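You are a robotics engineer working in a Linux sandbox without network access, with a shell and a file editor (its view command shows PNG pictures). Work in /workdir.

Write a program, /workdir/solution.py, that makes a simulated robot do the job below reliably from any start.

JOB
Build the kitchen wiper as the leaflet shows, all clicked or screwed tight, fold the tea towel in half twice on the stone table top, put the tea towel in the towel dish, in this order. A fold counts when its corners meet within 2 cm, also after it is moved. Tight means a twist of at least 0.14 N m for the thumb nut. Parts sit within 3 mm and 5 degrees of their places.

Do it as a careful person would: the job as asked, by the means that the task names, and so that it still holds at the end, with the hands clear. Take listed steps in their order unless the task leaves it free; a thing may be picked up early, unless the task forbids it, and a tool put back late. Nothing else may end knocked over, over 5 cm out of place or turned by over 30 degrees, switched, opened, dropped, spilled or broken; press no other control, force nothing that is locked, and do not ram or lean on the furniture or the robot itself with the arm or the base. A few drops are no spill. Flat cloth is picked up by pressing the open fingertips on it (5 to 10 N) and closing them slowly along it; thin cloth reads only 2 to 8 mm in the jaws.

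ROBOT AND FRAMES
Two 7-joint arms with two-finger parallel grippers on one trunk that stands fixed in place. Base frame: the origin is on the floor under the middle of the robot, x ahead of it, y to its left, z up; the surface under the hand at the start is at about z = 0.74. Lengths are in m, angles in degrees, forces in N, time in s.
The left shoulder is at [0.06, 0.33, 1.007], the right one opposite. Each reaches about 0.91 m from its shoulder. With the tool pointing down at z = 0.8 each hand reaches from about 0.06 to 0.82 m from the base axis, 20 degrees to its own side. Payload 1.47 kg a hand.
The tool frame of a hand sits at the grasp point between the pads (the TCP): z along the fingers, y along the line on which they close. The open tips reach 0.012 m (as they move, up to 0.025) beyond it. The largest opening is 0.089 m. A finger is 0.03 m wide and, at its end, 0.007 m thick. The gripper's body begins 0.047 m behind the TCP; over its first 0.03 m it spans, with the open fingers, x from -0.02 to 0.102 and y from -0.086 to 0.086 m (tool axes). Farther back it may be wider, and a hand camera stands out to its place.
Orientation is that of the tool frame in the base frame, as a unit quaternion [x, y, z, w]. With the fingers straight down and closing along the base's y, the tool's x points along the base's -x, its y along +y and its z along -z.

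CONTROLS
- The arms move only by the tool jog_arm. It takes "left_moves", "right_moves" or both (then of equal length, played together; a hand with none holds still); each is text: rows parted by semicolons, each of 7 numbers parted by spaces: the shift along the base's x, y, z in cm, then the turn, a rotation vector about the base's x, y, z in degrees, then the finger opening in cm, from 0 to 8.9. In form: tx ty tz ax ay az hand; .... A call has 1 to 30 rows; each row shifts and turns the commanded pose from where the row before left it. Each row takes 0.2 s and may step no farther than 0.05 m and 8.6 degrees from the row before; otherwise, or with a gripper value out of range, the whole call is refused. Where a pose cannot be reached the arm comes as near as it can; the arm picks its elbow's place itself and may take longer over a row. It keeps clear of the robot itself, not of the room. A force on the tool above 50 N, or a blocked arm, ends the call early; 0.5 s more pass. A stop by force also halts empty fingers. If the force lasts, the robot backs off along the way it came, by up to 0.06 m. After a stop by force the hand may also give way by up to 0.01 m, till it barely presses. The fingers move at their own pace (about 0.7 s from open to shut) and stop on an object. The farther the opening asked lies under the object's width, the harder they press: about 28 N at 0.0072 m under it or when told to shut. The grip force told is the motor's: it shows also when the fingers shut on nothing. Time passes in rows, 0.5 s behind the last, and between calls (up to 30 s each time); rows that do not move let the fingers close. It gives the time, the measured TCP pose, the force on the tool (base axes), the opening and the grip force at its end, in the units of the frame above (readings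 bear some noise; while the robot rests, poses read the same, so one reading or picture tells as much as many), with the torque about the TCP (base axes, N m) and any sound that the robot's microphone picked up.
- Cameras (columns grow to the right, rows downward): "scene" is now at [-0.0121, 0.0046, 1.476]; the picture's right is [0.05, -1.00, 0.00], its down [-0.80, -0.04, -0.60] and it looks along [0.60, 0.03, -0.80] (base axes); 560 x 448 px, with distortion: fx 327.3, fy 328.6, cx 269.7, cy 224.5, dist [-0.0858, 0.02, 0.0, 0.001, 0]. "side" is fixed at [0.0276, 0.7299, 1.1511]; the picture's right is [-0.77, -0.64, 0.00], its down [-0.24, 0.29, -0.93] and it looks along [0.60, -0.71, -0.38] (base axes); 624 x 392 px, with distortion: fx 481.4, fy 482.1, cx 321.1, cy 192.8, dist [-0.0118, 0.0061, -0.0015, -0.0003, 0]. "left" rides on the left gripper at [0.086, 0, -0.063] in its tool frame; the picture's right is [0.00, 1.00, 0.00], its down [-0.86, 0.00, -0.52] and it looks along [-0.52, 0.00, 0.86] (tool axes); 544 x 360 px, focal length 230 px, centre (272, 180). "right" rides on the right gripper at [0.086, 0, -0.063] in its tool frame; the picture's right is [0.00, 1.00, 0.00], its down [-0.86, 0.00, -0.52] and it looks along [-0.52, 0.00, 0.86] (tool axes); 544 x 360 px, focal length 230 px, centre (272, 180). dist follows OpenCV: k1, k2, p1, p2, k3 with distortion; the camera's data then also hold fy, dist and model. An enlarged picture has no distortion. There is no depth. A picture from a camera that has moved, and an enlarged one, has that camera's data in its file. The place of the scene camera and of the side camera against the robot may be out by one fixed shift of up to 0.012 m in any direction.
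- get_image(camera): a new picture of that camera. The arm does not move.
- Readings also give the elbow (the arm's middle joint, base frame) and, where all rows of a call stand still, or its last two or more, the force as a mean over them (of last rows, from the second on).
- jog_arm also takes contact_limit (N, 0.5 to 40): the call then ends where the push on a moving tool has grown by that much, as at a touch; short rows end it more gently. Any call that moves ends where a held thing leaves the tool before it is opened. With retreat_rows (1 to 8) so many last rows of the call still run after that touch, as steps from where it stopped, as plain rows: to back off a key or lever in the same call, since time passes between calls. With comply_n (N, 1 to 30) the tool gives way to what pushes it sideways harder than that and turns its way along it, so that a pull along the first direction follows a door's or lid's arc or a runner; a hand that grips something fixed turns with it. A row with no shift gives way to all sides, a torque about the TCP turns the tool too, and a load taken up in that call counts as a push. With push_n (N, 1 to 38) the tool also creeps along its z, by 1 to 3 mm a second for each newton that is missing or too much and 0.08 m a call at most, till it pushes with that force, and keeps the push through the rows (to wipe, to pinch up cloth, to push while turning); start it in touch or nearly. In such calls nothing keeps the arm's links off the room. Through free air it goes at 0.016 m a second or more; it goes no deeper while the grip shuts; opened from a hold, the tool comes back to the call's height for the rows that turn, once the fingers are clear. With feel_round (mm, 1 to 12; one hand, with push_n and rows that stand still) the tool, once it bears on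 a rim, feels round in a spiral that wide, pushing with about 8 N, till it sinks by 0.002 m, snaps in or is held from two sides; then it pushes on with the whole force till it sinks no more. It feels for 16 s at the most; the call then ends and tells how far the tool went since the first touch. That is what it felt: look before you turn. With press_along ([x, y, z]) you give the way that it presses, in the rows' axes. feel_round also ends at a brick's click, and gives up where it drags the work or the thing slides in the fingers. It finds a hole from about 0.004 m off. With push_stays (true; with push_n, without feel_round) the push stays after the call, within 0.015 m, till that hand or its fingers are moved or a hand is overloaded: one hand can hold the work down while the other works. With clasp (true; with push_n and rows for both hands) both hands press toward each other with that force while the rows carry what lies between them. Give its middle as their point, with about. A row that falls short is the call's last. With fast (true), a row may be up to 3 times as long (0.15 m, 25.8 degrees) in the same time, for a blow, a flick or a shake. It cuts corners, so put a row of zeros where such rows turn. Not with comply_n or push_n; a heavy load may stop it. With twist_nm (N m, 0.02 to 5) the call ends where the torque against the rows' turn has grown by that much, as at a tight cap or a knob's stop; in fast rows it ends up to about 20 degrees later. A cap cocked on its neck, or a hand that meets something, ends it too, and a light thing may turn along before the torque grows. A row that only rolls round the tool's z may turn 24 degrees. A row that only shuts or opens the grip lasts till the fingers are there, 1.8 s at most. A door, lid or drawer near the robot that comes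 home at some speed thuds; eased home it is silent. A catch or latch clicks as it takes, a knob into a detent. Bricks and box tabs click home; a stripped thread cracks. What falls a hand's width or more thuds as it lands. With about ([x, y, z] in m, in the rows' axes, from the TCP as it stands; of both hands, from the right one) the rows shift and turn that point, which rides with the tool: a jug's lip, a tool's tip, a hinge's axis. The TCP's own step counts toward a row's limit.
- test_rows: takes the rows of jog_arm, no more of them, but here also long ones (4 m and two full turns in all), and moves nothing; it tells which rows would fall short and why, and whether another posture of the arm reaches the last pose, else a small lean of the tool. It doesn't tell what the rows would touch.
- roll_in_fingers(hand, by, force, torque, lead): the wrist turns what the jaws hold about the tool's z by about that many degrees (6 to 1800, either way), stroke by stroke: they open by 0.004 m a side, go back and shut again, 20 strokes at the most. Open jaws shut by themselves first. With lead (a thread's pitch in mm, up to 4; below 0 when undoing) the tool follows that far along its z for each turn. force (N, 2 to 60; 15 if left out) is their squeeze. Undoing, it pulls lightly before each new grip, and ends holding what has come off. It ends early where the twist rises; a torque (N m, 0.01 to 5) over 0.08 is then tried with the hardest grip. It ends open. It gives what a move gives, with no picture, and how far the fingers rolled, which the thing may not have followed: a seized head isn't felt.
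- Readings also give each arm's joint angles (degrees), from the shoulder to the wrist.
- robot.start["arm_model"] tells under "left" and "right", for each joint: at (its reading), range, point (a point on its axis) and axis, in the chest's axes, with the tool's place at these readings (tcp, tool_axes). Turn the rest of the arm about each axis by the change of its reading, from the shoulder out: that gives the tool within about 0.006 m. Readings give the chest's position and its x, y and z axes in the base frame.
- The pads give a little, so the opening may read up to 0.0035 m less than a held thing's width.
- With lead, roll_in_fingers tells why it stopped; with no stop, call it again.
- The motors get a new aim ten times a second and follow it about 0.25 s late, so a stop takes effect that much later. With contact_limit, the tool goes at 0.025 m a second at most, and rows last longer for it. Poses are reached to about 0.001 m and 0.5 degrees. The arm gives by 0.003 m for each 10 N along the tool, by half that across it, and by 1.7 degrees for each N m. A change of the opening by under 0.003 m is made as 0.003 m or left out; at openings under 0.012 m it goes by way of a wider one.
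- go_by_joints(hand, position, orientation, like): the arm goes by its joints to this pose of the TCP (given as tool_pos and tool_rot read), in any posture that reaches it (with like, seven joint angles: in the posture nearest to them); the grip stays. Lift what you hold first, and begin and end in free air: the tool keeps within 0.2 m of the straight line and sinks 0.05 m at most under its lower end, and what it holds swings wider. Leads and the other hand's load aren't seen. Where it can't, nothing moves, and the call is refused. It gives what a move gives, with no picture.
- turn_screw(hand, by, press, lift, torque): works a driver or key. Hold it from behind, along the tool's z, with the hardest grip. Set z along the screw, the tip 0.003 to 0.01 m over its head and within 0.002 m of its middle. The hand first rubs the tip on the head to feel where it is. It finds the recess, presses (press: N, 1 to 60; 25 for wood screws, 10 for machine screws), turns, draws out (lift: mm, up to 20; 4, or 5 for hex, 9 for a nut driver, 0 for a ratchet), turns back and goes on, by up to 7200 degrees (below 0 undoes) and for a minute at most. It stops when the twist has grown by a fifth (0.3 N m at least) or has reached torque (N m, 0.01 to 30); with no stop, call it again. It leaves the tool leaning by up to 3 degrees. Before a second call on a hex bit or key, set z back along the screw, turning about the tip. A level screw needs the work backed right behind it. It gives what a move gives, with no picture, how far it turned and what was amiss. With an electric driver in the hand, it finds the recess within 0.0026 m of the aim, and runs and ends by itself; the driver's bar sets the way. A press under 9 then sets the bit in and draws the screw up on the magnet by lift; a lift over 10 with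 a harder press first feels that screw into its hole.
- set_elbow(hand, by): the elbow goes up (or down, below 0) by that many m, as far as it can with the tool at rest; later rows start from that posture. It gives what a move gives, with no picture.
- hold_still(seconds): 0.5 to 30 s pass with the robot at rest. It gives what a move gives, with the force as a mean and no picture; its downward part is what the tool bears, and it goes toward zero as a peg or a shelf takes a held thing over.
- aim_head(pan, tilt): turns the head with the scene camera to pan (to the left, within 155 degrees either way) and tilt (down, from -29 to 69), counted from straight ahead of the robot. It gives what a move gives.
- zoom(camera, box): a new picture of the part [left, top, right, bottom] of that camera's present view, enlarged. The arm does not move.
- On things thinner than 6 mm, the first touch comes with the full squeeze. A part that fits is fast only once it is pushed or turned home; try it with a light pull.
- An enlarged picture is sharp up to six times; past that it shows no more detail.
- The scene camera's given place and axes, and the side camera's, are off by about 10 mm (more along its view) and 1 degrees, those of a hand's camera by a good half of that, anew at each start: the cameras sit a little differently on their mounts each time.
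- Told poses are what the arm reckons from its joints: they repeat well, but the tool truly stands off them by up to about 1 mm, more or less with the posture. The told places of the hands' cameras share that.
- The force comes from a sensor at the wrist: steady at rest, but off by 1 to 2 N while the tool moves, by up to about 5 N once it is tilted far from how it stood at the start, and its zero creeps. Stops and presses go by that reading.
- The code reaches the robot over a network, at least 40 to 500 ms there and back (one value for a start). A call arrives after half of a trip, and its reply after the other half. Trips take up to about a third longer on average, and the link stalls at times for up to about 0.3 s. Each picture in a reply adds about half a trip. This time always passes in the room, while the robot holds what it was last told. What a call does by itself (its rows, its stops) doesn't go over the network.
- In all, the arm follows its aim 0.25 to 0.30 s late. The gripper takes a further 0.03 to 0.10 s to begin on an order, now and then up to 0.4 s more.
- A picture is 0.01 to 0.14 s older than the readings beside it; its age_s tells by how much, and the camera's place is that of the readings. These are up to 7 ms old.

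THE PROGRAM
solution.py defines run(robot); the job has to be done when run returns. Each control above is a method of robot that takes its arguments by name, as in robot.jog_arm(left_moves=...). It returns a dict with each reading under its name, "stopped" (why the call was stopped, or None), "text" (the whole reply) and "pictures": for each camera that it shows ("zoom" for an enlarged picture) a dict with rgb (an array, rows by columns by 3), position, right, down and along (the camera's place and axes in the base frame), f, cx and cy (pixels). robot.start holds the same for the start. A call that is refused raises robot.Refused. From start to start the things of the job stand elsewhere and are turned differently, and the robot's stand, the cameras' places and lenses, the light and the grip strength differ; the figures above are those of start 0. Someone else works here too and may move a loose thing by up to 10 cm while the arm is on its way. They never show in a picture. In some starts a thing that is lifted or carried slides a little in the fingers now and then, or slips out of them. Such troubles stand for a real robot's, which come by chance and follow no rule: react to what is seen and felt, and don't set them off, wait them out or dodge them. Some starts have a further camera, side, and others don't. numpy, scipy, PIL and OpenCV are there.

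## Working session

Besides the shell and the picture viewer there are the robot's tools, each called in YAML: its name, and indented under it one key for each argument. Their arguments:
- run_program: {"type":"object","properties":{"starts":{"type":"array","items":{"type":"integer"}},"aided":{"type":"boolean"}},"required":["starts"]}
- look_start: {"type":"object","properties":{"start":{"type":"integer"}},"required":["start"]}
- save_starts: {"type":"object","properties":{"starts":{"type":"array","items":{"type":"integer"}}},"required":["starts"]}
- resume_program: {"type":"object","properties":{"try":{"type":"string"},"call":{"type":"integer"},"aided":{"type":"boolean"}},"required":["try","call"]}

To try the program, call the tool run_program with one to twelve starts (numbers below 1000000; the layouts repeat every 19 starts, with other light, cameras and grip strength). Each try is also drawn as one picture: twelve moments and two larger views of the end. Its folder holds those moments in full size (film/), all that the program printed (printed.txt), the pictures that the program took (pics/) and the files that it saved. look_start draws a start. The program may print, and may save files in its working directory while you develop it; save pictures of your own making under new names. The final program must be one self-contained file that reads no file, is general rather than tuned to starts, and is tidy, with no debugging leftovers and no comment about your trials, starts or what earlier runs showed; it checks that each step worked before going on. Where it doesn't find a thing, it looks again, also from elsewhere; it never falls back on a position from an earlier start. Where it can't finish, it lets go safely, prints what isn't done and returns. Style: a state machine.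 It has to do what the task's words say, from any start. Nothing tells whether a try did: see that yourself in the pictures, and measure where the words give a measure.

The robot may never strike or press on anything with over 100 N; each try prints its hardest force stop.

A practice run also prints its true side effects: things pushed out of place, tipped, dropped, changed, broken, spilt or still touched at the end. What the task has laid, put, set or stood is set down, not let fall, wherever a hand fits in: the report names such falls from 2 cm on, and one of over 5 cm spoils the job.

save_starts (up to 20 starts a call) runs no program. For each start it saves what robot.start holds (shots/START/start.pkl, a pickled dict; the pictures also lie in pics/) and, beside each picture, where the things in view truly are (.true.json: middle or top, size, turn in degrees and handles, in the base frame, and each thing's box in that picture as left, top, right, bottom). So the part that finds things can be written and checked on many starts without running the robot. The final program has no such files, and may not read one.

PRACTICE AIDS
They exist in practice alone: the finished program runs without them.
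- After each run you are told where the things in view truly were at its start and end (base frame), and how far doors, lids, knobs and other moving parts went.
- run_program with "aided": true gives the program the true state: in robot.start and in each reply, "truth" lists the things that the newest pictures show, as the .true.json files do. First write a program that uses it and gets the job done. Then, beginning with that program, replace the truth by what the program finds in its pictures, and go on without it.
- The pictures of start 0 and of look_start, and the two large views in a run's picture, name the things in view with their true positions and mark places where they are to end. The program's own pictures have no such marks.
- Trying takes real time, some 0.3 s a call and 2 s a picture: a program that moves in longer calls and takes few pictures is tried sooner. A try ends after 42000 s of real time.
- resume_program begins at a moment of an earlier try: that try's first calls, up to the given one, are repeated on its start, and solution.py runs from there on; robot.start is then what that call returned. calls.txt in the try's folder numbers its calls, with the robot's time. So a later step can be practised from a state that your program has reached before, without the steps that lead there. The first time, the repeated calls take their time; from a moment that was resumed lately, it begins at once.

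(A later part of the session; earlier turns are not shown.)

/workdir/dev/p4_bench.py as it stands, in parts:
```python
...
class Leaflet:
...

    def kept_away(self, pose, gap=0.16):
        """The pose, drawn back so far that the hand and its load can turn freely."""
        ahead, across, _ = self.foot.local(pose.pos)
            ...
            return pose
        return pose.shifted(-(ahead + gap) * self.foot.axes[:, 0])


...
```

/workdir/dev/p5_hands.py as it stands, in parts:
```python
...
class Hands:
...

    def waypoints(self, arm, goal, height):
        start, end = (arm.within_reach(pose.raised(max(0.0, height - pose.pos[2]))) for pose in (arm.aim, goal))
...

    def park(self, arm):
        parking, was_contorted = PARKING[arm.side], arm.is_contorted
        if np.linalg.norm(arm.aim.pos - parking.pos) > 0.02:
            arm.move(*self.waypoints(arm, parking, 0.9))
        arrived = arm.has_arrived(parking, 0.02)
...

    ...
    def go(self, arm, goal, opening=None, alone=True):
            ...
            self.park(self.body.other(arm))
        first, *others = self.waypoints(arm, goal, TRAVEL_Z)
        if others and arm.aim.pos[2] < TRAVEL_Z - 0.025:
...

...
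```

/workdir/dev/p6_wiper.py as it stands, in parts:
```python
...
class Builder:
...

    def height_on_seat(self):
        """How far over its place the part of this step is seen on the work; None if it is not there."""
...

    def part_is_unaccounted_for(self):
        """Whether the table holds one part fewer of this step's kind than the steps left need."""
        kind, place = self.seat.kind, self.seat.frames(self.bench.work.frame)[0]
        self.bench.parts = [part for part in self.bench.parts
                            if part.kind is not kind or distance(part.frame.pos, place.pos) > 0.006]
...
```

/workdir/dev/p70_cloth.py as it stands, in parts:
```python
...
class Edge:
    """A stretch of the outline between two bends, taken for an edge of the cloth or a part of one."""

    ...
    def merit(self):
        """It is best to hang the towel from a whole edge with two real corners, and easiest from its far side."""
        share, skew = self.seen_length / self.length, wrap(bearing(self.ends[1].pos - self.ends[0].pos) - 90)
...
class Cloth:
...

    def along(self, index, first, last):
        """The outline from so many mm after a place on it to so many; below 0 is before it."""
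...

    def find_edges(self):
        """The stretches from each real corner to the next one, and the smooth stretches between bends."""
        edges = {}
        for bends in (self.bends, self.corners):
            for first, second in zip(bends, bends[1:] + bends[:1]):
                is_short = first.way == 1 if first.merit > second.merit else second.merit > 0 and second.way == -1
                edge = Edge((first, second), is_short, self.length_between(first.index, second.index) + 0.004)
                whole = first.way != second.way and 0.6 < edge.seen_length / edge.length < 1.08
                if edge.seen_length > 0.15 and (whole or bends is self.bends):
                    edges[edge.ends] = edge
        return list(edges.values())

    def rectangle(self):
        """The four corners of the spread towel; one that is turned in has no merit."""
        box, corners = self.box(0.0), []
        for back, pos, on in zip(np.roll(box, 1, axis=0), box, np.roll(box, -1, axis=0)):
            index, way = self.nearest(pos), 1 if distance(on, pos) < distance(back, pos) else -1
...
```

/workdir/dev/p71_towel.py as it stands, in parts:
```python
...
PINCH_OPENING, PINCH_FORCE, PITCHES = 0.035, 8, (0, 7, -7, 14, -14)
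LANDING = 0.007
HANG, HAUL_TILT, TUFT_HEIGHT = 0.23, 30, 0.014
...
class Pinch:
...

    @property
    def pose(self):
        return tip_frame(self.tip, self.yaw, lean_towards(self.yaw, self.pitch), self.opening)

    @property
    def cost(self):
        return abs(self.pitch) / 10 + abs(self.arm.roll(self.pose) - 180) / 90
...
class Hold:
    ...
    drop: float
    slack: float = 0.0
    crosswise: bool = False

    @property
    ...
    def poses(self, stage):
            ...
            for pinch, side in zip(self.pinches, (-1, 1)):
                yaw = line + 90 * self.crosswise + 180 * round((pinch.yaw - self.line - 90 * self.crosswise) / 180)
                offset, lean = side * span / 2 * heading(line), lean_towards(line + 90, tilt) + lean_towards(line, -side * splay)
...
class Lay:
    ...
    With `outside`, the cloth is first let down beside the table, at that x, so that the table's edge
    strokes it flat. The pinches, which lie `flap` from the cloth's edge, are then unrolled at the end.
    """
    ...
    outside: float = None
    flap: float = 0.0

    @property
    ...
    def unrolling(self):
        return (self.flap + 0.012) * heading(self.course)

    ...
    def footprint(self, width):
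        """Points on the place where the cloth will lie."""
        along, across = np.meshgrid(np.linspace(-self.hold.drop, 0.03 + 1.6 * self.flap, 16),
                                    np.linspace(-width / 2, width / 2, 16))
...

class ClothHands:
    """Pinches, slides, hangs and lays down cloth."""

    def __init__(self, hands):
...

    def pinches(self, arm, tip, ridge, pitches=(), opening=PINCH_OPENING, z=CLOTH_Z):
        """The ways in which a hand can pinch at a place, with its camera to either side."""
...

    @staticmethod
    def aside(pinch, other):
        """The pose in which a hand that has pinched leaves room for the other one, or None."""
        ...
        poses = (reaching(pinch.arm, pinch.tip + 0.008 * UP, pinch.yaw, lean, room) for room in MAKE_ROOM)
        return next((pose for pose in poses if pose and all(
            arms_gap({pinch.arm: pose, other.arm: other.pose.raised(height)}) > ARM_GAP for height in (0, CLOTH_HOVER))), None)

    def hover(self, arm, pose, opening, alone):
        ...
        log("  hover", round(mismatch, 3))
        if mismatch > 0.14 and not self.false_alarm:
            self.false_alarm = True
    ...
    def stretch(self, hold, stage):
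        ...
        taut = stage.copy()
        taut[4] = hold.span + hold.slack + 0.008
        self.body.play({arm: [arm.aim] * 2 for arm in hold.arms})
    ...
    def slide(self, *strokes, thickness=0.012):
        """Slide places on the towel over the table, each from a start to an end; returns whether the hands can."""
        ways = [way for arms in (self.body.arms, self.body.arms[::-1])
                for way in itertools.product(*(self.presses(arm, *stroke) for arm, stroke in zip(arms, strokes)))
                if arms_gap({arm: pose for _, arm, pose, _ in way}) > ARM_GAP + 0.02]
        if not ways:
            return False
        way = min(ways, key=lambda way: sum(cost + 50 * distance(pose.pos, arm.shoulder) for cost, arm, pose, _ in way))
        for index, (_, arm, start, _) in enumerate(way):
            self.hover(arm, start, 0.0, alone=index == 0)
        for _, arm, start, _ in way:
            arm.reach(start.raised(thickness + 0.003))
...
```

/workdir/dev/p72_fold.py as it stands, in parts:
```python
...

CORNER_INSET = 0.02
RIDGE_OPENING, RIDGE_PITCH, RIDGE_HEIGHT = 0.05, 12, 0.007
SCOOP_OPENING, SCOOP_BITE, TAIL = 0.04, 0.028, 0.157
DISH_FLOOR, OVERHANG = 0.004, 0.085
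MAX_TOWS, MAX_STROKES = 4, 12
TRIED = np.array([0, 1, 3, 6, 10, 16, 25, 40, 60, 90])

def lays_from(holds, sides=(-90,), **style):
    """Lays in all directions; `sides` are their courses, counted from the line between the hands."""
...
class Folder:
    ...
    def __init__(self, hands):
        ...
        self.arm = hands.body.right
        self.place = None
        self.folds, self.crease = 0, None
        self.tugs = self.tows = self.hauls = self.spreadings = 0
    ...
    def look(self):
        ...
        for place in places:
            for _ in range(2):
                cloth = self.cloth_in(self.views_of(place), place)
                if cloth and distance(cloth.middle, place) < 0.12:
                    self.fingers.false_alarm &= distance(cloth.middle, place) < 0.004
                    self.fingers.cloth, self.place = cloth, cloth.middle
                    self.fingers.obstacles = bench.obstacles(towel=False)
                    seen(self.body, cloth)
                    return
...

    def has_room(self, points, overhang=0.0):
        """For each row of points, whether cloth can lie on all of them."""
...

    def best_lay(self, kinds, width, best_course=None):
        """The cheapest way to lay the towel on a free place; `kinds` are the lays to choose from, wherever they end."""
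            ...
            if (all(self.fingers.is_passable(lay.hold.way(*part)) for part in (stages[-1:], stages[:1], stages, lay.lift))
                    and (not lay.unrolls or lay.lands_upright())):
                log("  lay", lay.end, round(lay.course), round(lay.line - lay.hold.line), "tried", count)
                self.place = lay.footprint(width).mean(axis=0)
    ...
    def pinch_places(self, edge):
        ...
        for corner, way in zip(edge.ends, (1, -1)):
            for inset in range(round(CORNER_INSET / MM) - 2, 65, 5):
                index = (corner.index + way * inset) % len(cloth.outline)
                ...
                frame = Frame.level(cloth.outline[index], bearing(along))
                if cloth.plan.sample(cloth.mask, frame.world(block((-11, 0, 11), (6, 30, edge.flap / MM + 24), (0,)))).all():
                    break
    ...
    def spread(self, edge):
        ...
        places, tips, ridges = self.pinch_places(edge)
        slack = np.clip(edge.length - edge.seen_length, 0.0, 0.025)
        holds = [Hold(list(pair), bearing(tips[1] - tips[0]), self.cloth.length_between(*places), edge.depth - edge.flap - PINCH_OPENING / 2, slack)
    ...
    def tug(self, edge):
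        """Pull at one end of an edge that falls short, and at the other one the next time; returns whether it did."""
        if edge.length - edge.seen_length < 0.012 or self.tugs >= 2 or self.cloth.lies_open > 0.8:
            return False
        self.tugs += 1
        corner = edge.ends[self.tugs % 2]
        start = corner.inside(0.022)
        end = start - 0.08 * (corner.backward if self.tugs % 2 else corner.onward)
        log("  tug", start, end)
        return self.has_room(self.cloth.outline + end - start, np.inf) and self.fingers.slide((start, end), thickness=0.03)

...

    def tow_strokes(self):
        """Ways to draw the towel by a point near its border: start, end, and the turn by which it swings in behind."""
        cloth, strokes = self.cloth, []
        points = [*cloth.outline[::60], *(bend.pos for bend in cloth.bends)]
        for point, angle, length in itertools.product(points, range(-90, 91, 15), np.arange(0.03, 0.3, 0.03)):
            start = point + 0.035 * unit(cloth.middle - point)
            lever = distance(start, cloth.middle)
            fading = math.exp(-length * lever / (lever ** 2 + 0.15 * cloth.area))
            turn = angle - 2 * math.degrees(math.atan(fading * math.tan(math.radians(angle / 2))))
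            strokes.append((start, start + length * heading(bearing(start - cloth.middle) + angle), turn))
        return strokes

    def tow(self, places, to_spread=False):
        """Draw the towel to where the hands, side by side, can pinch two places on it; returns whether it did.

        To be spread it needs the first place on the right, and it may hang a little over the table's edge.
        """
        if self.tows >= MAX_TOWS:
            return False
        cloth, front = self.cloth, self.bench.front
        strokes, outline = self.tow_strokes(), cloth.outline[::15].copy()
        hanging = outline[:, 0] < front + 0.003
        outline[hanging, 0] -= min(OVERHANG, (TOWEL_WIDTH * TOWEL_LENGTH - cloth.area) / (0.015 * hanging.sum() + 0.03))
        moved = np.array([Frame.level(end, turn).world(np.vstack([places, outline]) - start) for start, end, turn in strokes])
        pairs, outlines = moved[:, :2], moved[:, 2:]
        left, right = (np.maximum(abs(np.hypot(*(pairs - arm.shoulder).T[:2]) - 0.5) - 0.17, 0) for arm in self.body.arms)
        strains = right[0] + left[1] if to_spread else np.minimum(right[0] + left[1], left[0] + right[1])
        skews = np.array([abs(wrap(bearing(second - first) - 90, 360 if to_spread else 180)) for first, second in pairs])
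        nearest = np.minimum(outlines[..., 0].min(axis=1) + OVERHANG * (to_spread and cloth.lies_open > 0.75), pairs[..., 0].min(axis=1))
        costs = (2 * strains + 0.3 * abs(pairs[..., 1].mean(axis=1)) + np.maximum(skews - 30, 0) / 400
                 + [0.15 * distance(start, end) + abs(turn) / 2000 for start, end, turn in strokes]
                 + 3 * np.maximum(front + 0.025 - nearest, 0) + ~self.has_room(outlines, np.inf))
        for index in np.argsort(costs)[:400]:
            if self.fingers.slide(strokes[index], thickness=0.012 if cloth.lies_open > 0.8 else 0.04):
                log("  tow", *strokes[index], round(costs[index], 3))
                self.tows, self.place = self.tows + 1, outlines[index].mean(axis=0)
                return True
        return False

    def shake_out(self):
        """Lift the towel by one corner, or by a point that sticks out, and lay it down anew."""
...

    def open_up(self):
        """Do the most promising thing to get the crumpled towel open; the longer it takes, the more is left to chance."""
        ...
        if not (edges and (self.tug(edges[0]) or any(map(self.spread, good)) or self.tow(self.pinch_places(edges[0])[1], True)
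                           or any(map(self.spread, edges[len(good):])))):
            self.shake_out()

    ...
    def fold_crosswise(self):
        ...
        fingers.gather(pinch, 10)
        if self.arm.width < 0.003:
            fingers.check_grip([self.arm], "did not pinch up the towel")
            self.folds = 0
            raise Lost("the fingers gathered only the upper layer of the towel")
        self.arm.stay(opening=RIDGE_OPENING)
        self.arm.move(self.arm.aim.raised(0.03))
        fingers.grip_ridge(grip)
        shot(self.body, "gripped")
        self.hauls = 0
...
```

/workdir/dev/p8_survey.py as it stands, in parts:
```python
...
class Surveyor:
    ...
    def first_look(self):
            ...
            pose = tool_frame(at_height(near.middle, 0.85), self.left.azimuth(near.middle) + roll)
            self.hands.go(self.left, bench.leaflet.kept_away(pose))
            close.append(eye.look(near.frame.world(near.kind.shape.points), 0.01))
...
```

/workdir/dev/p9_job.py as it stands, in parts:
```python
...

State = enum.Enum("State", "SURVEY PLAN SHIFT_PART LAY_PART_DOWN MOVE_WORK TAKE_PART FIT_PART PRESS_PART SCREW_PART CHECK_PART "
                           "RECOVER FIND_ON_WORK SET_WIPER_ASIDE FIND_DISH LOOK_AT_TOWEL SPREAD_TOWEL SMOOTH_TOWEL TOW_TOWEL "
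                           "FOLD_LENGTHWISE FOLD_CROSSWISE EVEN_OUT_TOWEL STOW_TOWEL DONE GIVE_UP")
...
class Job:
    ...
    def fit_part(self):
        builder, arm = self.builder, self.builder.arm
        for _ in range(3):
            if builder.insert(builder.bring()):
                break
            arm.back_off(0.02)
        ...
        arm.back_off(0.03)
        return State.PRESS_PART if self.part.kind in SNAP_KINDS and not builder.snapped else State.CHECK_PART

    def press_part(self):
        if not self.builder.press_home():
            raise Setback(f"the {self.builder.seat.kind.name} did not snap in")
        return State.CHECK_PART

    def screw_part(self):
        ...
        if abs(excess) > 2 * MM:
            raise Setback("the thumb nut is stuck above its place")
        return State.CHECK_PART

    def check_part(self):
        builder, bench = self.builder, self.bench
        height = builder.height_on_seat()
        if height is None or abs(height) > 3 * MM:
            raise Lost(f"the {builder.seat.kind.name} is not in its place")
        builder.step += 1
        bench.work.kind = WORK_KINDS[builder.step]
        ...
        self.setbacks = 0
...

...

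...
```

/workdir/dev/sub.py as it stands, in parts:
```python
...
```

```bash
cd /workdir/dev; grep -n "green" p3_parts.py p0_head.py; grep -n "kept_away\|waypoints" p*.py; cat > /tmp/e.py <<'EOF'
from sub import *
# ---- cloth
between('p70_cloth.py','    @property\n    def flap(self):','    @property\n    def depth','''    @property
    def is_whole(self):
        first, second = self.ends
        return first.merit > 0 and second.merit > 0 and first.way != second.way

''')
between('p70_cloth.py','        """It is best to hang the towel from a whole','\n\nclass Cloth','''        """It is best to hang the towel from a whole long edge, and easiest from its far side.

        Of the stretches at one real corner the short one is better: it brings out the whole long edge.
        """
        first, second = self.ends
        share, skew = self.seen_length / self.length, wrap(bearing(second.pos - first.pos) - 90)
        if self.is_whole:
            worth = (0.4 + math.sqrt(first.merit) + math.sqrt(second.merit)) * (1.0 if self.is_short else 1.3)
        else:
            straightness = distance(first.pos, second.pos) / self.seen_length
            worth = (0.4 + math.sqrt(max(first.merit, second.merit))) * (1.2 if self.is_short else 1.0) * straightness ** 2
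        return worth * min(share, 1 / share) * (1 - (skew / 400) ** 2)
''')
sub('p70_cloth.py','A stretch of the outline between two bends, taken for','A stretch of the outline that is taken for')
between('p70_cloth.py','    def find_edges(self):','    def rectangle','''    def find_edges(self):
        """The stretches of the outline that are about as long as an edge and pass no real corner."""
        marks = [replace(self.corner_at(index, 1), pos=self.outline[index], merit=0.0) for index in range(0, len(self.outline) - 20, 40)
                 if all(distance(self.outline[index], bend.pos) > 0.03 for bend in self.bends)]
        ends, edges = sorted(self.bends + marks, key=lambda end: end.index), []
        for start, first in enumerate(ends):
            for second in ends[start + 1:] + ends[:start]:
                is_short = first.way == 1 if first.merit > second.merit else second.way == -1 or not second.merit
                edge = Edge((first, second), is_short, self.length_between(first.index, second.index) + 0.004)
                if 0.6 < edge.seen_length / edge.length < 1.08 and (edge.is_whole or distance(first.pos, second.pos) > 0.16):
                    edges.append(edge)
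                if second.merit or edge.seen_length > 1.08 * TOWEL_LENGTH:
                    break
        return edges

''')
# ---- routes
sub('p4_bench.py',('''    def kept_away(self, pose, gap=0.16):
        """The pose, drawn back so far that the hand and its load can turn freely."""''','''    def kept_away(self, arm, pose, gap=0.16):
        """The pose, drawn so far towards the arm's shoulder that the hand and its load can turn freely."""'''),
('''        return pose.shifted(-(ahead + gap) * self.foot.axes[:, 0])''','''        outwards = heading(self.foot.yaw + np.clip(wrap(arm.azimuth(pose.pos) - self.foot.yaw), -45, 45))
        return pose.shifted(-(ahead + gap) / (outwards @ self.foot.axes[:, 0]) * outwards)'''))
sub('p8_survey.py','kept_away(pose)','kept_away(self.left, pose)')
between('p5_hands.py','    def waypoints(','    def park','''    def waypoints(self, arm, origin, goal, height):
        ends = [arm.within_reach(pose.raised(max(0.0, height - pose.pos[2]))) for pose in (origin, goal)]
        leaflet = self.bench.leaflet
        poses = [origin, ends[0], *(leaflet.kept_away(arm, end) for end in ends if leaflet), ends[1]]
        return [pose for before, pose in zip(poses, poses[1:]) if np.linalg.norm(pose.pos - before.pos) > 2 * MM] + [goal]

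''')
sub('p5_hands.py',('self.waypoints(arm, parking','self.waypoints(arm, arm.aim, parking'),('self.waypoints(arm, goal','self.waypoints(arm, arm.aim, goal'))
# ---- cloth hands
sub('p71_towel.py',
('    crosswise: bool = False\n',''),
('yaw = line + 90 * self.crosswise + 180 * round((pinch.yaw - self.line - 90 * self.crosswise) / 180)','yaw = line + 180 * round((pinch.yaw - self.line) / 180)'),
('LANDING = 0.007','LANDING, FLAP = 0.007, 0.03'),
("The pinches, which lie `flap` from the cloth's edge, are then unrolled at the end.","The pinches, which leave a flap beyond the fingers, are then unrolled at the end."),
('    flap: float = 0.0\n',''),
('0.03 + 1.6 * self.flap','0.03 + 1.6 * FLAP * self.unrolls'),
('self.flap','FLAP'),
('mismatch > 0.14','mismatch > 0.22'),
('''    def pinches(self, arm, tip''','''    def can_come(self, arm, stage):
        """Whether a hand gets from its parking place to its pose, and back, while the other one has its own."""
        parking = PARKING[arm.side]
        route = [parking, *self.hands.waypoints(arm, parking, stage[arm].raised(CLOTH_HOVER), TRAVEL_Z), stage[arm]]
        return all(arms_gap({**stage, arm: pose}) > ARM_GAP - 0.01
                   for start, end in zip(route, route[1:]) for pose in arm.poses_between(start, end, 0.04))

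    def pinches(self, arm, tip'''),
('''    @staticmethod
    def aside(pinch, other):''','''    def aside(self, pinch, other):'''),
('''        return next((pose for pose in poses if pose and all(
            arms_gap({pinch.arm: pose, other.arm: other.pose.raised(height)}) > ARM_GAP for height in (0, CLOTH_HOVER))), None)''',
'''        stages = ({pinch.arm: pose, other.arm: other.pose} for pose in poses if pose)
        return next((stage[pinch.arm] for stage in stages if arms_gap(stage) > ARM_GAP and self.can_come(other.arm, stage)), None)'''),
('taut[4] = hold.span + hold.slack + 0.008','taut[4] = hold.span + hold.slack'),
('    slack: float = 0.0','    slack: float = 0.008'),
)
between('p71_towel.py','''        ways = [way for arms in (self.body.arms, self.body.arms[::-1])
                for way in itertools.product(*(self.presses''','        for index, (_, arm, start, _) in enumerate(way):','''        ways = [way for arms in (self.body.arms, self.body.arms[::-1])
                for way in itertools.product(*(self.presses(arm, *stroke) for arm, stroke in zip(arms, strokes)))]
        for way in sorted(ways, key=lambda way: sum(cost + 50 * distance(pose.pos, arm.shoulder) for cost, arm, pose, _ in way)):
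            stage = {arm: start for _, arm, start, _ in way}
            if arms_gap(stage) > ARM_GAP + 0.02 and all(self.can_come(arm, stage) for arm in stage):
                break
        else:
            return False
''')
# ---- folder
sub('p72_fold.py',
('edge.flap','FLAP'),(', flap=FLAP)',')'),
('slack = np.clip(edge.length - edge.seen_length, 0.0, 0.025)','slack = 0.003 + edge.is_whole * np.clip(edge.length - edge.seen_length, 0.0, 0.025)'),
('for inset in range(round(CORNER_INSET / MM) - 2, 65, 5):','for inset in range(SHORT_INSET if edge.is_short else LONG_INSET, 65, 5):'),
('CORNER_INSET = 0.02\n','CORNER_INSET = 0.02\nSHORT_INSET, LONG_INSET = 28, 18  # mm from a corner to a pinch, along the edge\n'),
('''            for _ in range(2):
                cloth = self.cloth_in(self.views_of(place), place)
                if cloth and distance(cloth.middle, place) < 0.12:''','''            for _ in range(3):
                cloth = self.cloth_in(self.views_of(place), place)
                if cloth and distance(cloth.middle, place) < (0.12 if cloth.is_all_seen else 0.02):'''),
('''                    self.fingers.obstacles = bench.obstacles(towel=False)
''','''                    self.map_table()
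'''),
('        self.place = None\n','        self.place = self.free = None\n'),
)
sub('p70_cloth.py','''    def along(self, index''','''    @property
    def is_all_seen(self):
        return self.plan.seen[ndimage.binary_dilation(self.mask, iterations=3)].all()

    def along(self, index''')
between('p72_fold.py','    def has_room(self','    def best_lay','''    def map_table(self):
        """Note what the hands have to keep clear of, and where there is room for cloth."""
        leaflet, free = self.bench.leaflet, np.ones((260, 400), bool)
        self.fingers.obstacles = self.bench.obstacles(towel=False)
        free[cells(np.vstack([self.fingers.obstacles, leaflet.sheet(60, 45) + 0.05 * leaflet.foot.axes[:, 0]]))] = False
        self.free = ndimage.distance_transform_edt(free) > 0.03 / CELL

    def has_room(self, points, overhang=np.inf):
        """For each row of points, whether cloth can lie on all of them."""
        x, y = points[..., 0], points[..., 1]
        return (self.free[cells(points)] & (x > self.bench.front - overhang) & (y < self.bench.left_end)).all(axis=-1)

''')
sub('p72_fold.py',('def lays_from(','''def cells(points):
    """Where points lie in the map of the table."""
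    return tuple(np.moveaxis(np.clip((points[..., :2] + (0, 1)) / CELL, 0, (259, 399)).astype(int), -1, 0))


def lays_from('''),('DISH_FLOOR, OVERHANG = 0.004, 0.085','DISH_FLOOR, OVERHANG, CELL = 0.004, 0.085, 0.005'),
('self.cloth.outline + end - start, np.inf)','self.cloth.outline + end - start)'),
('''                    and (not lay.unrolls or lay.lands_upright())):''','''                    and (not lay.unrolls or lay.lands_upright())
                    and all(self.fingers.can_come(arm, lay.hold.poses(stages[-1])) for arm in lay.hold.arms)):'''),
('''        if edge.length - edge.seen_length < 0.012 or self.tugs >= 2 or self.cloth.lies_open > 0.8:
            return False
        self.tugs += 1
        corner = edge.ends[self.tugs % 2]
        start = corner.inside(0.022)
        end = start - 0.08 * (corner.backward if self.tugs % 2 else corner.onward)
''','''        corners = [corner for corner in edge.ends if corner.merit]
        if edge.length - edge.seen_length < 0.012 or self.tugs >= len(corners) or self.cloth.lies_open > 0.8:
            return False
        self.tugs += 1
        corner = corners[-self.tugs]
        start = corner.inside(0.022)
        end = start - 0.08 * (corner.onward if corner is edge.ends[0] else corner.backward)
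'''),
)
between('p72_fold.py','    def tow_strokes','    def open_up','''    def tow_strokes(self):
        """Ways to draw the towel by a point near its border: start, end, and the turn by which it swings in behind."""
        cloth, strokes = self.cloth, []
        points = [*cloth.outline[::70], *(bend.pos for bend in cloth.bends)]
        for point, angle, length in itertools.product(points, range(-90, 91, 18), (0.06, 0.1, 0.15, 0.21, 0.28)):
            start = point + 0.035 * unit(cloth.middle - point)
            lever = distance(start, cloth.middle)
            fading = math.exp(-length * lever / (lever ** 2 + 0.15 * cloth.area))
            turn = angle - 2 * math.degrees(math.atan(fading * math.tan(math.radians(angle / 2))))
            strokes.append((start, start + length * heading(bearing(start - cloth.middle) + angle), turn))
        return strokes

    def tow_troubles(self, tows, overhang):
        """What each tow costs by itself. A tow is its start and its end, and the two places and the outline after it."""
        strokes, places, outlines = np.split(tows, (2, 4), axis=1)
        reaches = np.array([np.hypot(*(strokes - arm.shoulder).T[:2]) for arm in self.body.arms])
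        possible = (abs(reaches - 0.5) < 0.27).all(axis=1).any(axis=0) & self.has_room(strokes, -0.005) & self.has_room(outlines)
        nearest = np.minimum(outlines[..., 0].min(axis=1) + overhang, places[..., 0].min(axis=1))
        return (0.02 + 0.15 * np.linalg.norm(strokes[:, 1] - strokes[:, 0], axis=1)
                + 3 * np.maximum(self.bench.front + 0.025 - nearest, 0) + ~possible)

    def tow_strains(self, tows, to_spread):
        """How far each tow leaves the two places from where the hands pinch them with ease."""
        places = tows[:, 2:4]
        left, right = (np.maximum(abs(np.hypot(*(places - arm.shoulder).T[:2]) - 0.5) - 0.17, 0) for arm in self.body.arms)
        strains = right[0] + left[1] if to_spread else np.minimum(right[0] + left[1], left[0] + right[1])
        skews = abs(wrap(np.degrees(np.arctan2(*(places[:, 1] - places[:, 0]).T[:2])), 360 if to_spread else 180))
        return 2 * strains + 0.3 * abs(places[..., 1].mean(axis=1)) + np.maximum(skews - 30, 0) / 300

    def tow(self, places, to_spread=False):
        """Draw the towel to where the hands, side by side, can pinch two places on it; returns whether it did.

        To be spread it needs the first place on the right, and it may hang a little over the table's edge.
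        Each stroke is judged together with the best one that could follow it.
        """
        if self.tows >= MAX_TOWS:
            return False
        cloth, strokes = self.cloth, self.tow_strokes()
        outline = np.vstack([cloth.outline[::40], *(bend.pos for bend in cloth.bends)])
        hanging = outline[:, 0] < self.bench.front + 0.003
        outline[hanging, 0] -= min(OVERHANG, (TOWEL_WIDTH * TOWEL_LENGTH - cloth.area) / (0.04 * hanging.sum() + 0.01))
        overhang = OVERHANG * (to_spread and cloth.lies_open > 0.75)
        moves = [Frame.level(end, turn) @ Frame.level(-start) for start, end, turn in strokes]
        tows = np.array([[start, end, *move.world(np.vstack([places, outline]))] for (start, end, _), move in zip(strokes, moves)])
        troubles, rests = self.tow_troubles(tows, overhang), self.tow_strains(tows, to_spread)
        for index in np.flatnonzero(troubles < 0.5):
            later = moves[index].world(tows[::2])
            rests[index] = min(rests[index], 0.03 + np.min(self.tow_troubles(later, overhang) + self.tow_strains(later, to_spread)))
        for index in np.argsort(troubles + rests)[:400]:
            if self.fingers.slide(strokes[index], thickness=0.012 if cloth.lies_open > 0.8 else 0.04):
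                log("  tow", *strokes[index], round(troubles[index], 3), round(rests[index], 3))
                self.tows, self.place = self.tows + 1, moves[index].world(cloth.middle)
                return True
        return False

    def lift_out(self):
        """Lift the towel by any point well inside its outline, and lay it down anew on the free table."""
        cloth, fingers = self.cloth, self.fingers
        depths = ndimage.distance_transform_edt(cloth.mask)
        if self.lies_in_dish():
            fingers.obstacles = self.bench.obstacles(self.bench.dish, towel=False)
        for point in self.chance.permutation(cloth.plan.points(depths > min(45, 0.8 * depths.max())))[:12]:
            ridge = self.chance.uniform(0, 180)
            holds = [Hold([pinch], ridge, 0.0, 0.3) for arm in self.body.arms for pinch in fingers.pinches(arm, point, ridge)]
            lay = self.best_lay(lays_from(holds), 0.18)
            if lay:
                fingers.take(lay.hold)
                fingers.hang_and_lay(lay)
                return fingers.release()
        raise Setback("no hand can get at the tea towel")

''')
sub('p72_fold.py',('self.shake_out()','self.lift_out()'),('edges[len(good):]','edges[len(good):30]'),
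('''        if self.arm.width < 0.003:
            fingers.check_grip([self.arm], "did not pinch up the towel")
            self.folds = 0
            raise Lost("the fingers gathered only the upper layer of the towel")
        self.arm.stay(opening=RIDGE_OPENING)
        self.arm.move(self.arm.aim.raised(0.03))
        fingers.grip_ridge(grip)
''','''        if not self.arm.holds_something:
            raise Lost("the fingers did not gather the towel")
        self.arm.stay(opening=RIDGE_OPENING)
        self.arm.move(self.arm.aim.raised(0.03))
        fingers.grip_ridge(grip)
        if self.arm.width < 0.003:
            self.folds = 0
            raise Lost("the fingers caught only the upper layer of the towel")
'''))
# ---- wiper checks
between('p6_wiper.py','    def height_on_seat','    def part_is_unaccounted_for','''    def sits_on_work(self):
        """Whether the part of this step is seen on the work, which is measured anew for that."""
        work, kind = self.bench.work, self.seat.kind
        seen = Part(work.kind if kind.is_round else WORK_KINDS[self.step + 1], work.frame)
        self.hands.look_at(self.arm, seen, bearer_shape(self.step) if kind.is_round else seen.kind.shape)
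        work.frame = seen.frame
        if not kind.is_round:
            return True
        place = self.seat.frames(work.frame)[0]
        view = self.hands.eyes[self.arm].look(place.world(kind.close_shape.points), 0.012)
        frame = follow_shape(kind.close_shape, place, view, (0.3, 0.3, 3, 0, 0, 0))
        return frame is not None and distance(frame.pos, place.pos) < 3 * MM

    def advance(self):
        """Go on to the next step. Pressing and screwing may have shifted the work, so it is measured after them."""
        work, site, was_round = self.bench.work, self.site, self.seat.kind.is_round
        self.step, self.site = self.step + 1, None
        work.kind = WORK_KINDS[self.step]
        if was_round:
            self.hands.look_at(self.arm, work, bearer_shape(self.step - 1))
        if site and distance(work.frame.pos, site.pos) < 0.02 and self.step != HANDLE_STEP:
            self.site = work.frame

''')
sub('p6_wiper.py','''        kind, place = self.seat.kind, self.seat.frames(self.bench.work.frame)[0]
        self.bench.parts''','''        if self.step == len(SEATS):
            return False
        kind, place = self.seat.kind, self.seat.frames(self.bench.work.frame)[0]
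        self.bench.parts''')
between('p9_job.py','    def check_part(self):','    def set_wiper_aside','''    def check_part(self):
        if not self.builder.sits_on_work():
            raise Lost(f"the {self.builder.seat.kind.name} is not in its place")
        return State.NEXT_STEP

    def next_step(self):
        self.setbacks = 0
        self.builder.advance()
        return State.PLAN

''')
sub('p9_job.py',('SCREW_PART CHECK_PART "\n                           "RECOVER','SCREW_PART CHECK_PART "\n                           "NEXT_STEP RECOVER'),
('''        return State.PRESS_PART if self.part.kind in SNAP_KINDS and not builder.snapped else State.CHECK_PART
''','''        if self.part.kind in SNAP_KINDS:
            return State.NEXT_STEP if builder.snapped else State.PRESS_PART
        return State.CHECK_PART
'''),('''did not snap in")
        return State.CHECK_PART''','''did not snap in")
        return State.NEXT_STEP'''),('''above its place")
        return State.CHECK_PART''','''above its place")
        return State.NEXT_STEP'''),('if builder.height_on_seat() is None:','if not builder.sits_on_work():'),
('if kind in SNAP_KINDS else State.CHECK_PART','if kind in SNAP_KINDS else State.NEXT_STEP'),
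('''        if folder.folds == 2 and folder.lies_in_dish():
            folder.folds = 2 if excess < 0.02 else 1
            return State.DONE if folder.folds == 2 else State.GIVE_UP
        if self.towel_looks > MAX_TOWEL_LOOKS:
            return State.GIVE_UP
        if folder.folds == 2 and excess < 0.04:
''','''        if folder.folds == 2 and folder.lies_in_dish() and excess < 0.02:
            return State.DONE
        if self.towel_looks > MAX_TOWEL_LOOKS:
            return State.GIVE_UP
        if folder.folds == 2 and excess < 0.04 and not folder.lies_in_dish():
'''))
sub('t_fake.py',('F.shake_out()','F.lift_out()'),('G.obstacles=job.bench.obstacles(towel=False)','F.map_table()'))
sub('t_sp.py','G.obstacles=job.bench.obstacles(towel=False)','F.map_table()')
EOF
PYTHONPATH=. python3 /tmp/e.py && time python3 t_fake.py | tail -30; nproc
```

```text
p3_parts.py:249:        red, green, blue = np.moveaxis(self.raw, -1, 0)
p3_parts.py:250:        stone = self.seen & (green > 0.62) & (abs(red - green) < 0.08) & (abs(blue - green + 0.03) < 0.1)
p3_parts.py:276:        red, green, blue = np.moveaxis(self.colour, -1, 0)
p3_parts.py:278:            found = (red - green > 0.3) & (green - blue < 0.28) & (red > 1.45 * green)
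p3_parts.py:280:            found = (green - blue > 0.28) & (red > 0.97 * green)
p3_parts.py:282:            found = blue - red > 0.09 + 0.05 * green
p3_parts.py:283:        elif colour == "green":
p3_parts.py:284:            found = (green - red > 0.025 * (green + 0.1)) & (green - blue > 0.11 * (green + 0.1)) & (green < 0.8)
p3_parts.py:286:            found = (green < 0.68) & (red < green + 0.06)
p3_parts.py:288:            found = (self.colour.max(axis=2) < 0.58) & (red < green + 0.1) & (blue > 0.8 * green)
p3_parts.py:366:        red, green, _ = view.colour[rows, columns].T
p3_parts.py:367:        return np.mean((red - green) / (red + green + 0.1)) if len(rows) else np.nan
p4_bench.py:102:    def kept_away(self, pose, gap=0.16):
p5_hands.py:76:    def waypoints(self, arm, goal, height):
p5_hands.py:79:        poses = [arm.aim, start, *(map(leaflet.kept_away, (start, end)) if leaflet else ()), end, goal]
p5_hands.py:86:            arm.move(*self.waypoints(arm, parking, 0.9))
p5_hands.py:108:        first, *others = self.waypoints(arm, goal, TRAVEL_Z)
p5_hands.py:223:        poses = [arm.aim] + arm.path(self.waypoints(arm, goal, 0.0), 0.02)
p8_survey.py:45:            self.hands.go(self.left, bench.leaflet.kept_away(pose))
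  slack [3.0, 1.0, 2.9, 0.9, 3.1, 2.9] [1.0, 1.0, 0.0, 1.0]
False
  slack [3.0, 1.0, 2.9, 0.9, 3.1, 2.9] [1.0, 1.0, 0.0, 1.0]
  slack [3.0, 1.0, 2.9, 0.9, 3.1, 2.9] [1.0, 1.0, 0.0, 1.0]
False
  edges [(3.11, False, 0.358), (2.23, True, 0.255), (1.32, True, 0.234), (1.3, True, 0.216), (1.21, True, 0.202), (1.2, True, 0.196), (1.18, False, 0.309), (1.11, False, 0.292), (1.06, True, 0.176), (1.03, False, 0.344), (1.02, False, 0.269), (0.98, False, 0.382), (0.96, False, 0.252), (0.93, False, 0.298), (0.87, False, 0.23), (0.83, False, 0.266), (0.7, False, 0.226), (0.45, True, 0.243), (0.38, True, 0.249), (0.37, True, 0.203), (0.37, True, 0.203), (0.35, True, 0.236), (0.34, True, 0.242), (0.33, True, 0.24), (0.32, True, 0.203), (0.31, True, 0.209), (0.3, True, 0.203), (0.3, True, 0.241), (0.29, True, 0.196), (0.29, True, 0.165), (0.28, True, 0.202), (0.28, True, 0.242), (0.27, True, 0.2), (0.27, True, 0.242), (0.25, True, 0.202), (0.23, True, 0.202)]
  lay [ 0.58  -0.     0.747] 0 10 tried 0
  uneven 0.0 [-1.1715 -0.1087  0.5   ]
  uneven 0.0 [-1.149  -0.3422  0.5   ]
  uneven 0.0 [-0.792  0.257  0.5  ]
  span 0.3215 0.3184
  lay [ 0.55  -0.12   0.747] -75 -20 tried 0
  uneven 0.0 [-0.824 -0.49   0.5  ]
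  tow [ 0.5614 -0.1552  0.741 ] [ 0.6194 -0.1398  0.741 ] 13.907531618882814 0.029 0.0
  lay [ 0.475 -0.     0.747] -180 10 tried 0
  uneven 0.0 [-0.8862 -0.3672  0.5   ]
  uneven 0.0 [-0.9016  0.3291  0.5   ]
  span 0.318 0.31
  lay [ 0.475 -0.     0.747] -180 10 tried 0
  uneven 0.0 [-0.8892 -0.3693  0.5   ]
  uneven 0.0 [-1.1102 -0.4592  0.5   ]
the right hand did not pinch up the towel
  haul [ 0.55  -0.1    0.754] 0 170 270 120
  uneven 0.0 [-0.8422 -0.8585  0.5   ]
  haul [ 0.5927 -0.5082  0.758 ] -4 -100 -94 113
127
2
real	0m4.681s
user	0m4.957s
sys	0m0.092s
```

```bash
cd /workdir/dev; time python3 t_tow.py 6 3 0 4 1 2>&1 | tail -30
```

```text
 6 f0.24 yaw  0 (1, -1): L0(-90)@0.59,-0.00 FOLD-180@0.48,-0.00  2s
 6 f0.24 yaw  0 (-1, 1): tow28/55 L0(35)@0.59,-0.00 FOLD-180@0.48,-0.00  3s
 6 f0.24 yaw 90 (1, -1): S0(90)@0.59,-0.00 FOLD-180@0.48,-0.00  4s
 6 f0.24 yaw 90 (1, 1): L0(-0)@0.59,-0.00 FOLD-180@0.48,-0.00  2s
 6 f0.24 yaw 90 (-1, 1): L0(0)@0.59,-0.00 FOLD-180@0.48,-0.00  2s
 3 f0.29 yaw  0 (1, -1): L0(-90)@0.58,-0.00 FOLD-180@0.49,-0.00  2s
 3 f0.29 yaw  0 (-1, 1): L0(90)@0.58,-0.00 FOLD-180@0.49,-0.00  2s
 3 f0.29 yaw 90 (1, -1): S0(90)@0.64,-0.00 FOLD-180@0.49,-0.00  3s
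 3 f0.29 yaw 90 (1, 1): L0(-0)@0.58,-0.00 FOLD-180@0.49,-0.00  1s
 3 f0.29 yaw 90 (-1, 1): L0(-0)@0.58,-0.00 FOLD-180@0.49,-0.00  2s
 0 f0.34 yaw  0 (1, -1): L0(-90)@0.58,-0.00 FOLD-180@0.47,-0.00  2s
 0 f0.34 yaw  0 (-1, 1): tow21/46 L0(44)@0.58,-0.00 FOLD-180@0.47,-0.00  2s
 0 f0.34 yaw 90 (1, -1): S0(90)@0.67,-0.00 FOLD-180@0.47,-0.00  3s
 0 f0.34 yaw 90 (1, 1): L0(0)@0.58,-0.00 FOLD-180@0.47,-0.00  2s
 0 f0.34 yaw 90 (-1, 1): L0(-0)@0.58,-0.00 FOLD-180@0.47,-0.00  2s
 4 f0.39 yaw  0 (1, -1): tow15/-34 tow15/-35 L0(-22)@0.62,-0.00 FOLD-180@0.48,-0.00  3s
 4 f0.39 yaw  0 (-1, 1): tow28/55 L0(35)@0.62,-0.00 FOLD-180@0.48,-0.00  2s
 4 f0.39 yaw 90 (1, -1): tow21/46 tow15/34 tow28/57 L0(44)@0.62,-0.00 FOLD-180@0.48,-0.00  4s
 4 f0.39 yaw 90 (1, 1): L0(0)@0.62,-0.00 FOLD-180@0.48,-0.00  2s
 4 f0.39 yaw 90 (-1, 1): L0(0)@0.62,-0.00 FOLD-180@0.48,-0.00  2s
 1 f0.44 yaw  0 (1, -1): tow21/-46 tow15/-30 L0(-15)@0.67,-0.00 FOLD-180@0.50,-0.00  3s
 1 f0.44 yaw  0 (-1, 1): tow10/24 tow21/45 L0(22)@0.67,-0.00 FOLD-180@0.50,-0.00  3s
 1 f0.44 yaw 90 (1, -1): tow6/-15 tow6/-11 tow15/-34 tow28/-47 BADL0(106)@0.68,-0.00 FOLD-180@0.50,-0.00  5s
 1 f0.44 yaw 90 (1, 1): L0(-0)@0.67,-0.00 FOLD-180@0.50,-0.00  2s
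 1 f0.44 yaw 90 (-1, 1): L0(0)@0.67,-0.00 FOLD-180@0.50,-0.00  2s
real	0m30.310s
user	0m59.593s
sys	0m0.311s
```

```bash
cd /workdir/dev; sed -i 's/(skew \/ 400)/(skew \/ 330)/' p70_cloth.py; sed -i 's/MAX_TOWS, MAX_STROKES = 4, 12/MAX_TOWS, MAX_STROKES = 6, 12/' p72_fold.py
cat > t_dec.py <<'EOF'
# offline: decisions on saved plans:  t_dec.py run_startS[:n,n] ...
exec(open('/workdir/dev/t_sp.py').read().split("CK={")[0])
def one(a):
    run,n=a; cks=sorted(glob.glob(f'/workdir/runs/{run}/ck*.pkl')); job=load_ck(cks[-1].split('runs/')[1]); F=dry(job); G=F.fingers
    c=G.cloth=load_cloth(f'/workdir/runs/{run}/s{n:02d}_plan.npz'); pl=c.plan
    if F.can_be_smoothed() and not os.environ.get('ALL'): return None
    im=np.clip(pl.raw*200,0,255).astype(np.uint8); im[~pl.seen]=0; P=lambda p:tuple(pl.pixels(p).round().astype(int).tolist()); txt=['']
    def take(h):
        for p in h.pinches: cv2.circle(im,P(p.tip),8,(255,0,255),2)
        txt[0]='take%d'%len(h.pinches); raise Done
    def slide(*s,**k):
        try: return ClothHands.slide(G,*s,**k)
        except Done:
            for a,b,*t in s: cv2.arrowedLine(im,P(a),P(b),(0,0,255),2)
            txt[0]='tow' if t else 'tug'; raise
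    G.take,G.slide=take,slide; t=time.time()
    try: F.open_up()
    except Done: pass
    except Setback as e: txt[0]='SETBACK'
    for k in c.corners: cv2.circle(im,P(k.pos),5,(255,128,0),2)
    if c.edges:
        e=max(c.edges,key=lambda e:e.merit); cv2.line(im,P(e.ends[0].pos),P(e.ends[1].pos),(255,0,0),2); txt[0]+=' %.2f%s'%(e.merit,'LS'[int(e.is_short)])
    m=np.array(P(c.middle)); h=240; im=np.pad(im,((h,h),(h,h),(0,0)))[m[1]+20:m[1]+2*h-20,m[0]:m[0]+2*h]
    im=np.ascontiguousarray(im[::-1,::-1]); cv2.putText(im,'%s:%d %s %.0fs'%(run.replace('start',''),n,txt[0],time.time()-t),(4,24),0,0.8,(255,0,0),2); return im
if __name__=='__main__':
    log=lambda *a:None; jobs=[]
    for a in sys.argv[1:]:
        run,*ns=a.split(':'); jobs+=[(run,int(n)) for n in (ns[0].split(',') if ns else [f[-11:-9] for f in sorted(glob.glob(f'/workdir/runs/{run}/s*_plan.npz'))])]
    import multiprocessing as mp
    with mp.Pool(2) as p: ims=[i for i in p.map(one,jobs) if i is not None]
    sheet(ims,7,scale=0.55)
EOF
time python3 t_dec.py 066_start4:1,2,3,4,9,10,11 067_start23 066_start13:1,2,3 066_start18:1,2,3 067_start21:1,2,3,4,10 067_start32:1,2,3
```

```text
real	0m11.970s
user	0m20.847s
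sys	0m0.322s
```

View /workdir/pics/m.png

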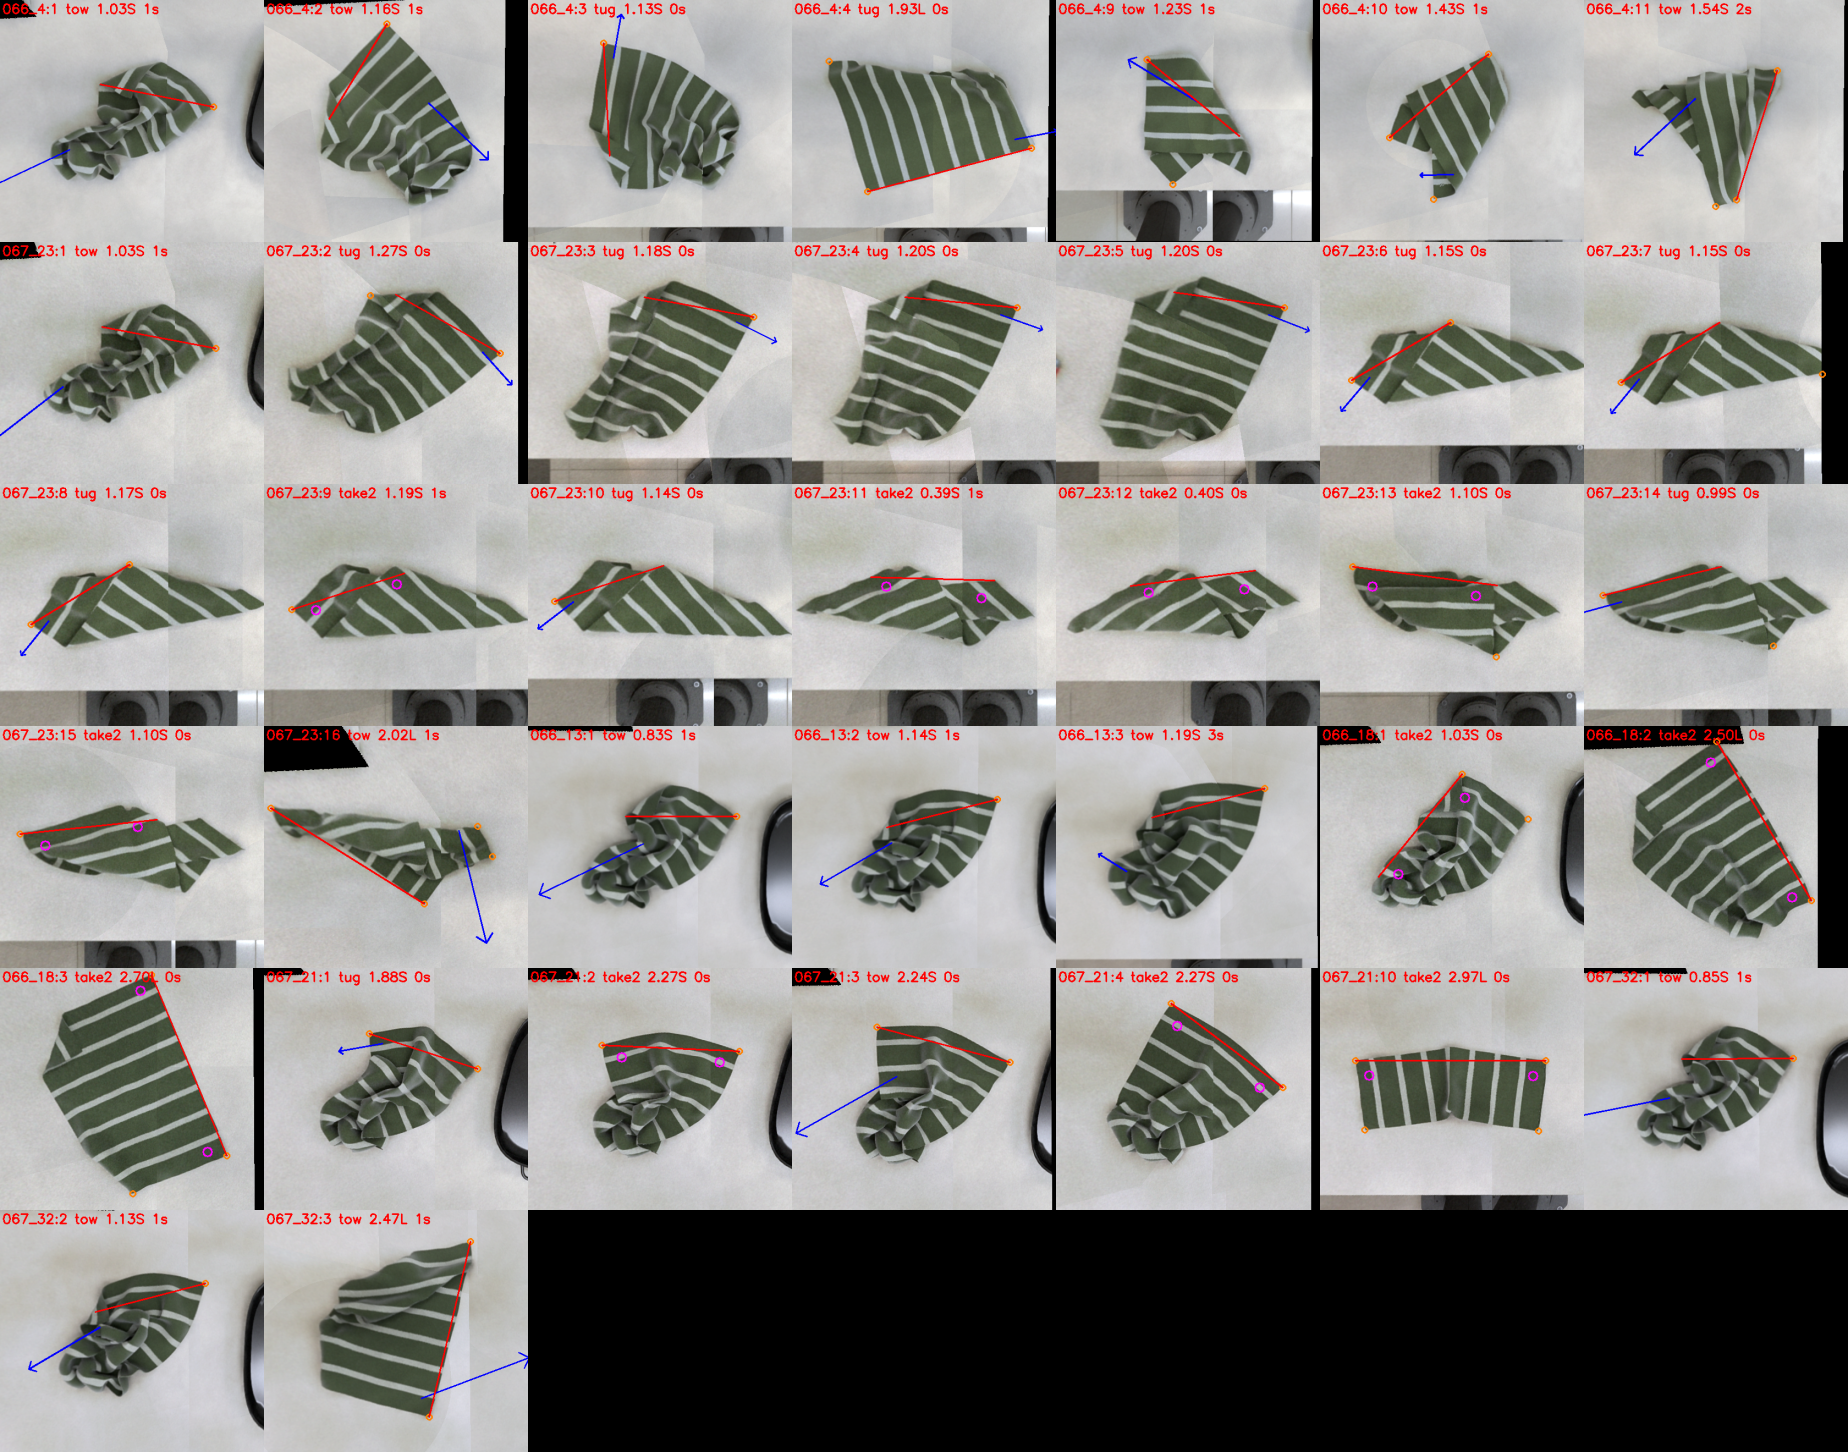

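```bash
cd /workdir/dev; cat > /tmp/e.py <<'EOF'
from sub import *
sub('p70_cloth.py','if 0.6 < edge.seen_length / edge.length < 1.08 and','if 0.45 < edge.seen_length / edge.length < 1.08 and')
between('p72_fold.py','        """Pull at one end of an edge that falls short','        log("  tug"','''        """Pull at one end of a whole edge that falls short, and at the other one the next time; returns whether it did."""
        if not edge.is_whole or edge.length - edge.seen_length < 0.012 or self.tugs >= 2 or self.cloth.lies_open > 0.8:
            return False
        self.tugs += 1
        corner = edge.ends[self.tugs % 2]
        start = corner.inside(0.022)
        end = start - 0.08 * (corner.backward if self.tugs % 2 else corner.onward)
''')
sub('xj.py','''    job.run()''','''    variant(robot); job.run()''')
EOF
PYTHONPATH=. python3 /tmp/e.py; cat > xo.py <<'EOF'
SHOTS=False; DRAW=False; STOP=[None,0,False]; FIRST=None; TMAX=800
def variant(robot):
    global SHORT_INSET
    h=round(robot.start['left_tool_pos'][0]*1e4)
    SHORT_INSET=(28,28,13)[h%3]; log('VARIANT',SHORT_INSET)
EOF
python3 t_fake.py | tail -1; ./mk.sh xdev.py xj.py xo.py
```

```text
128
```

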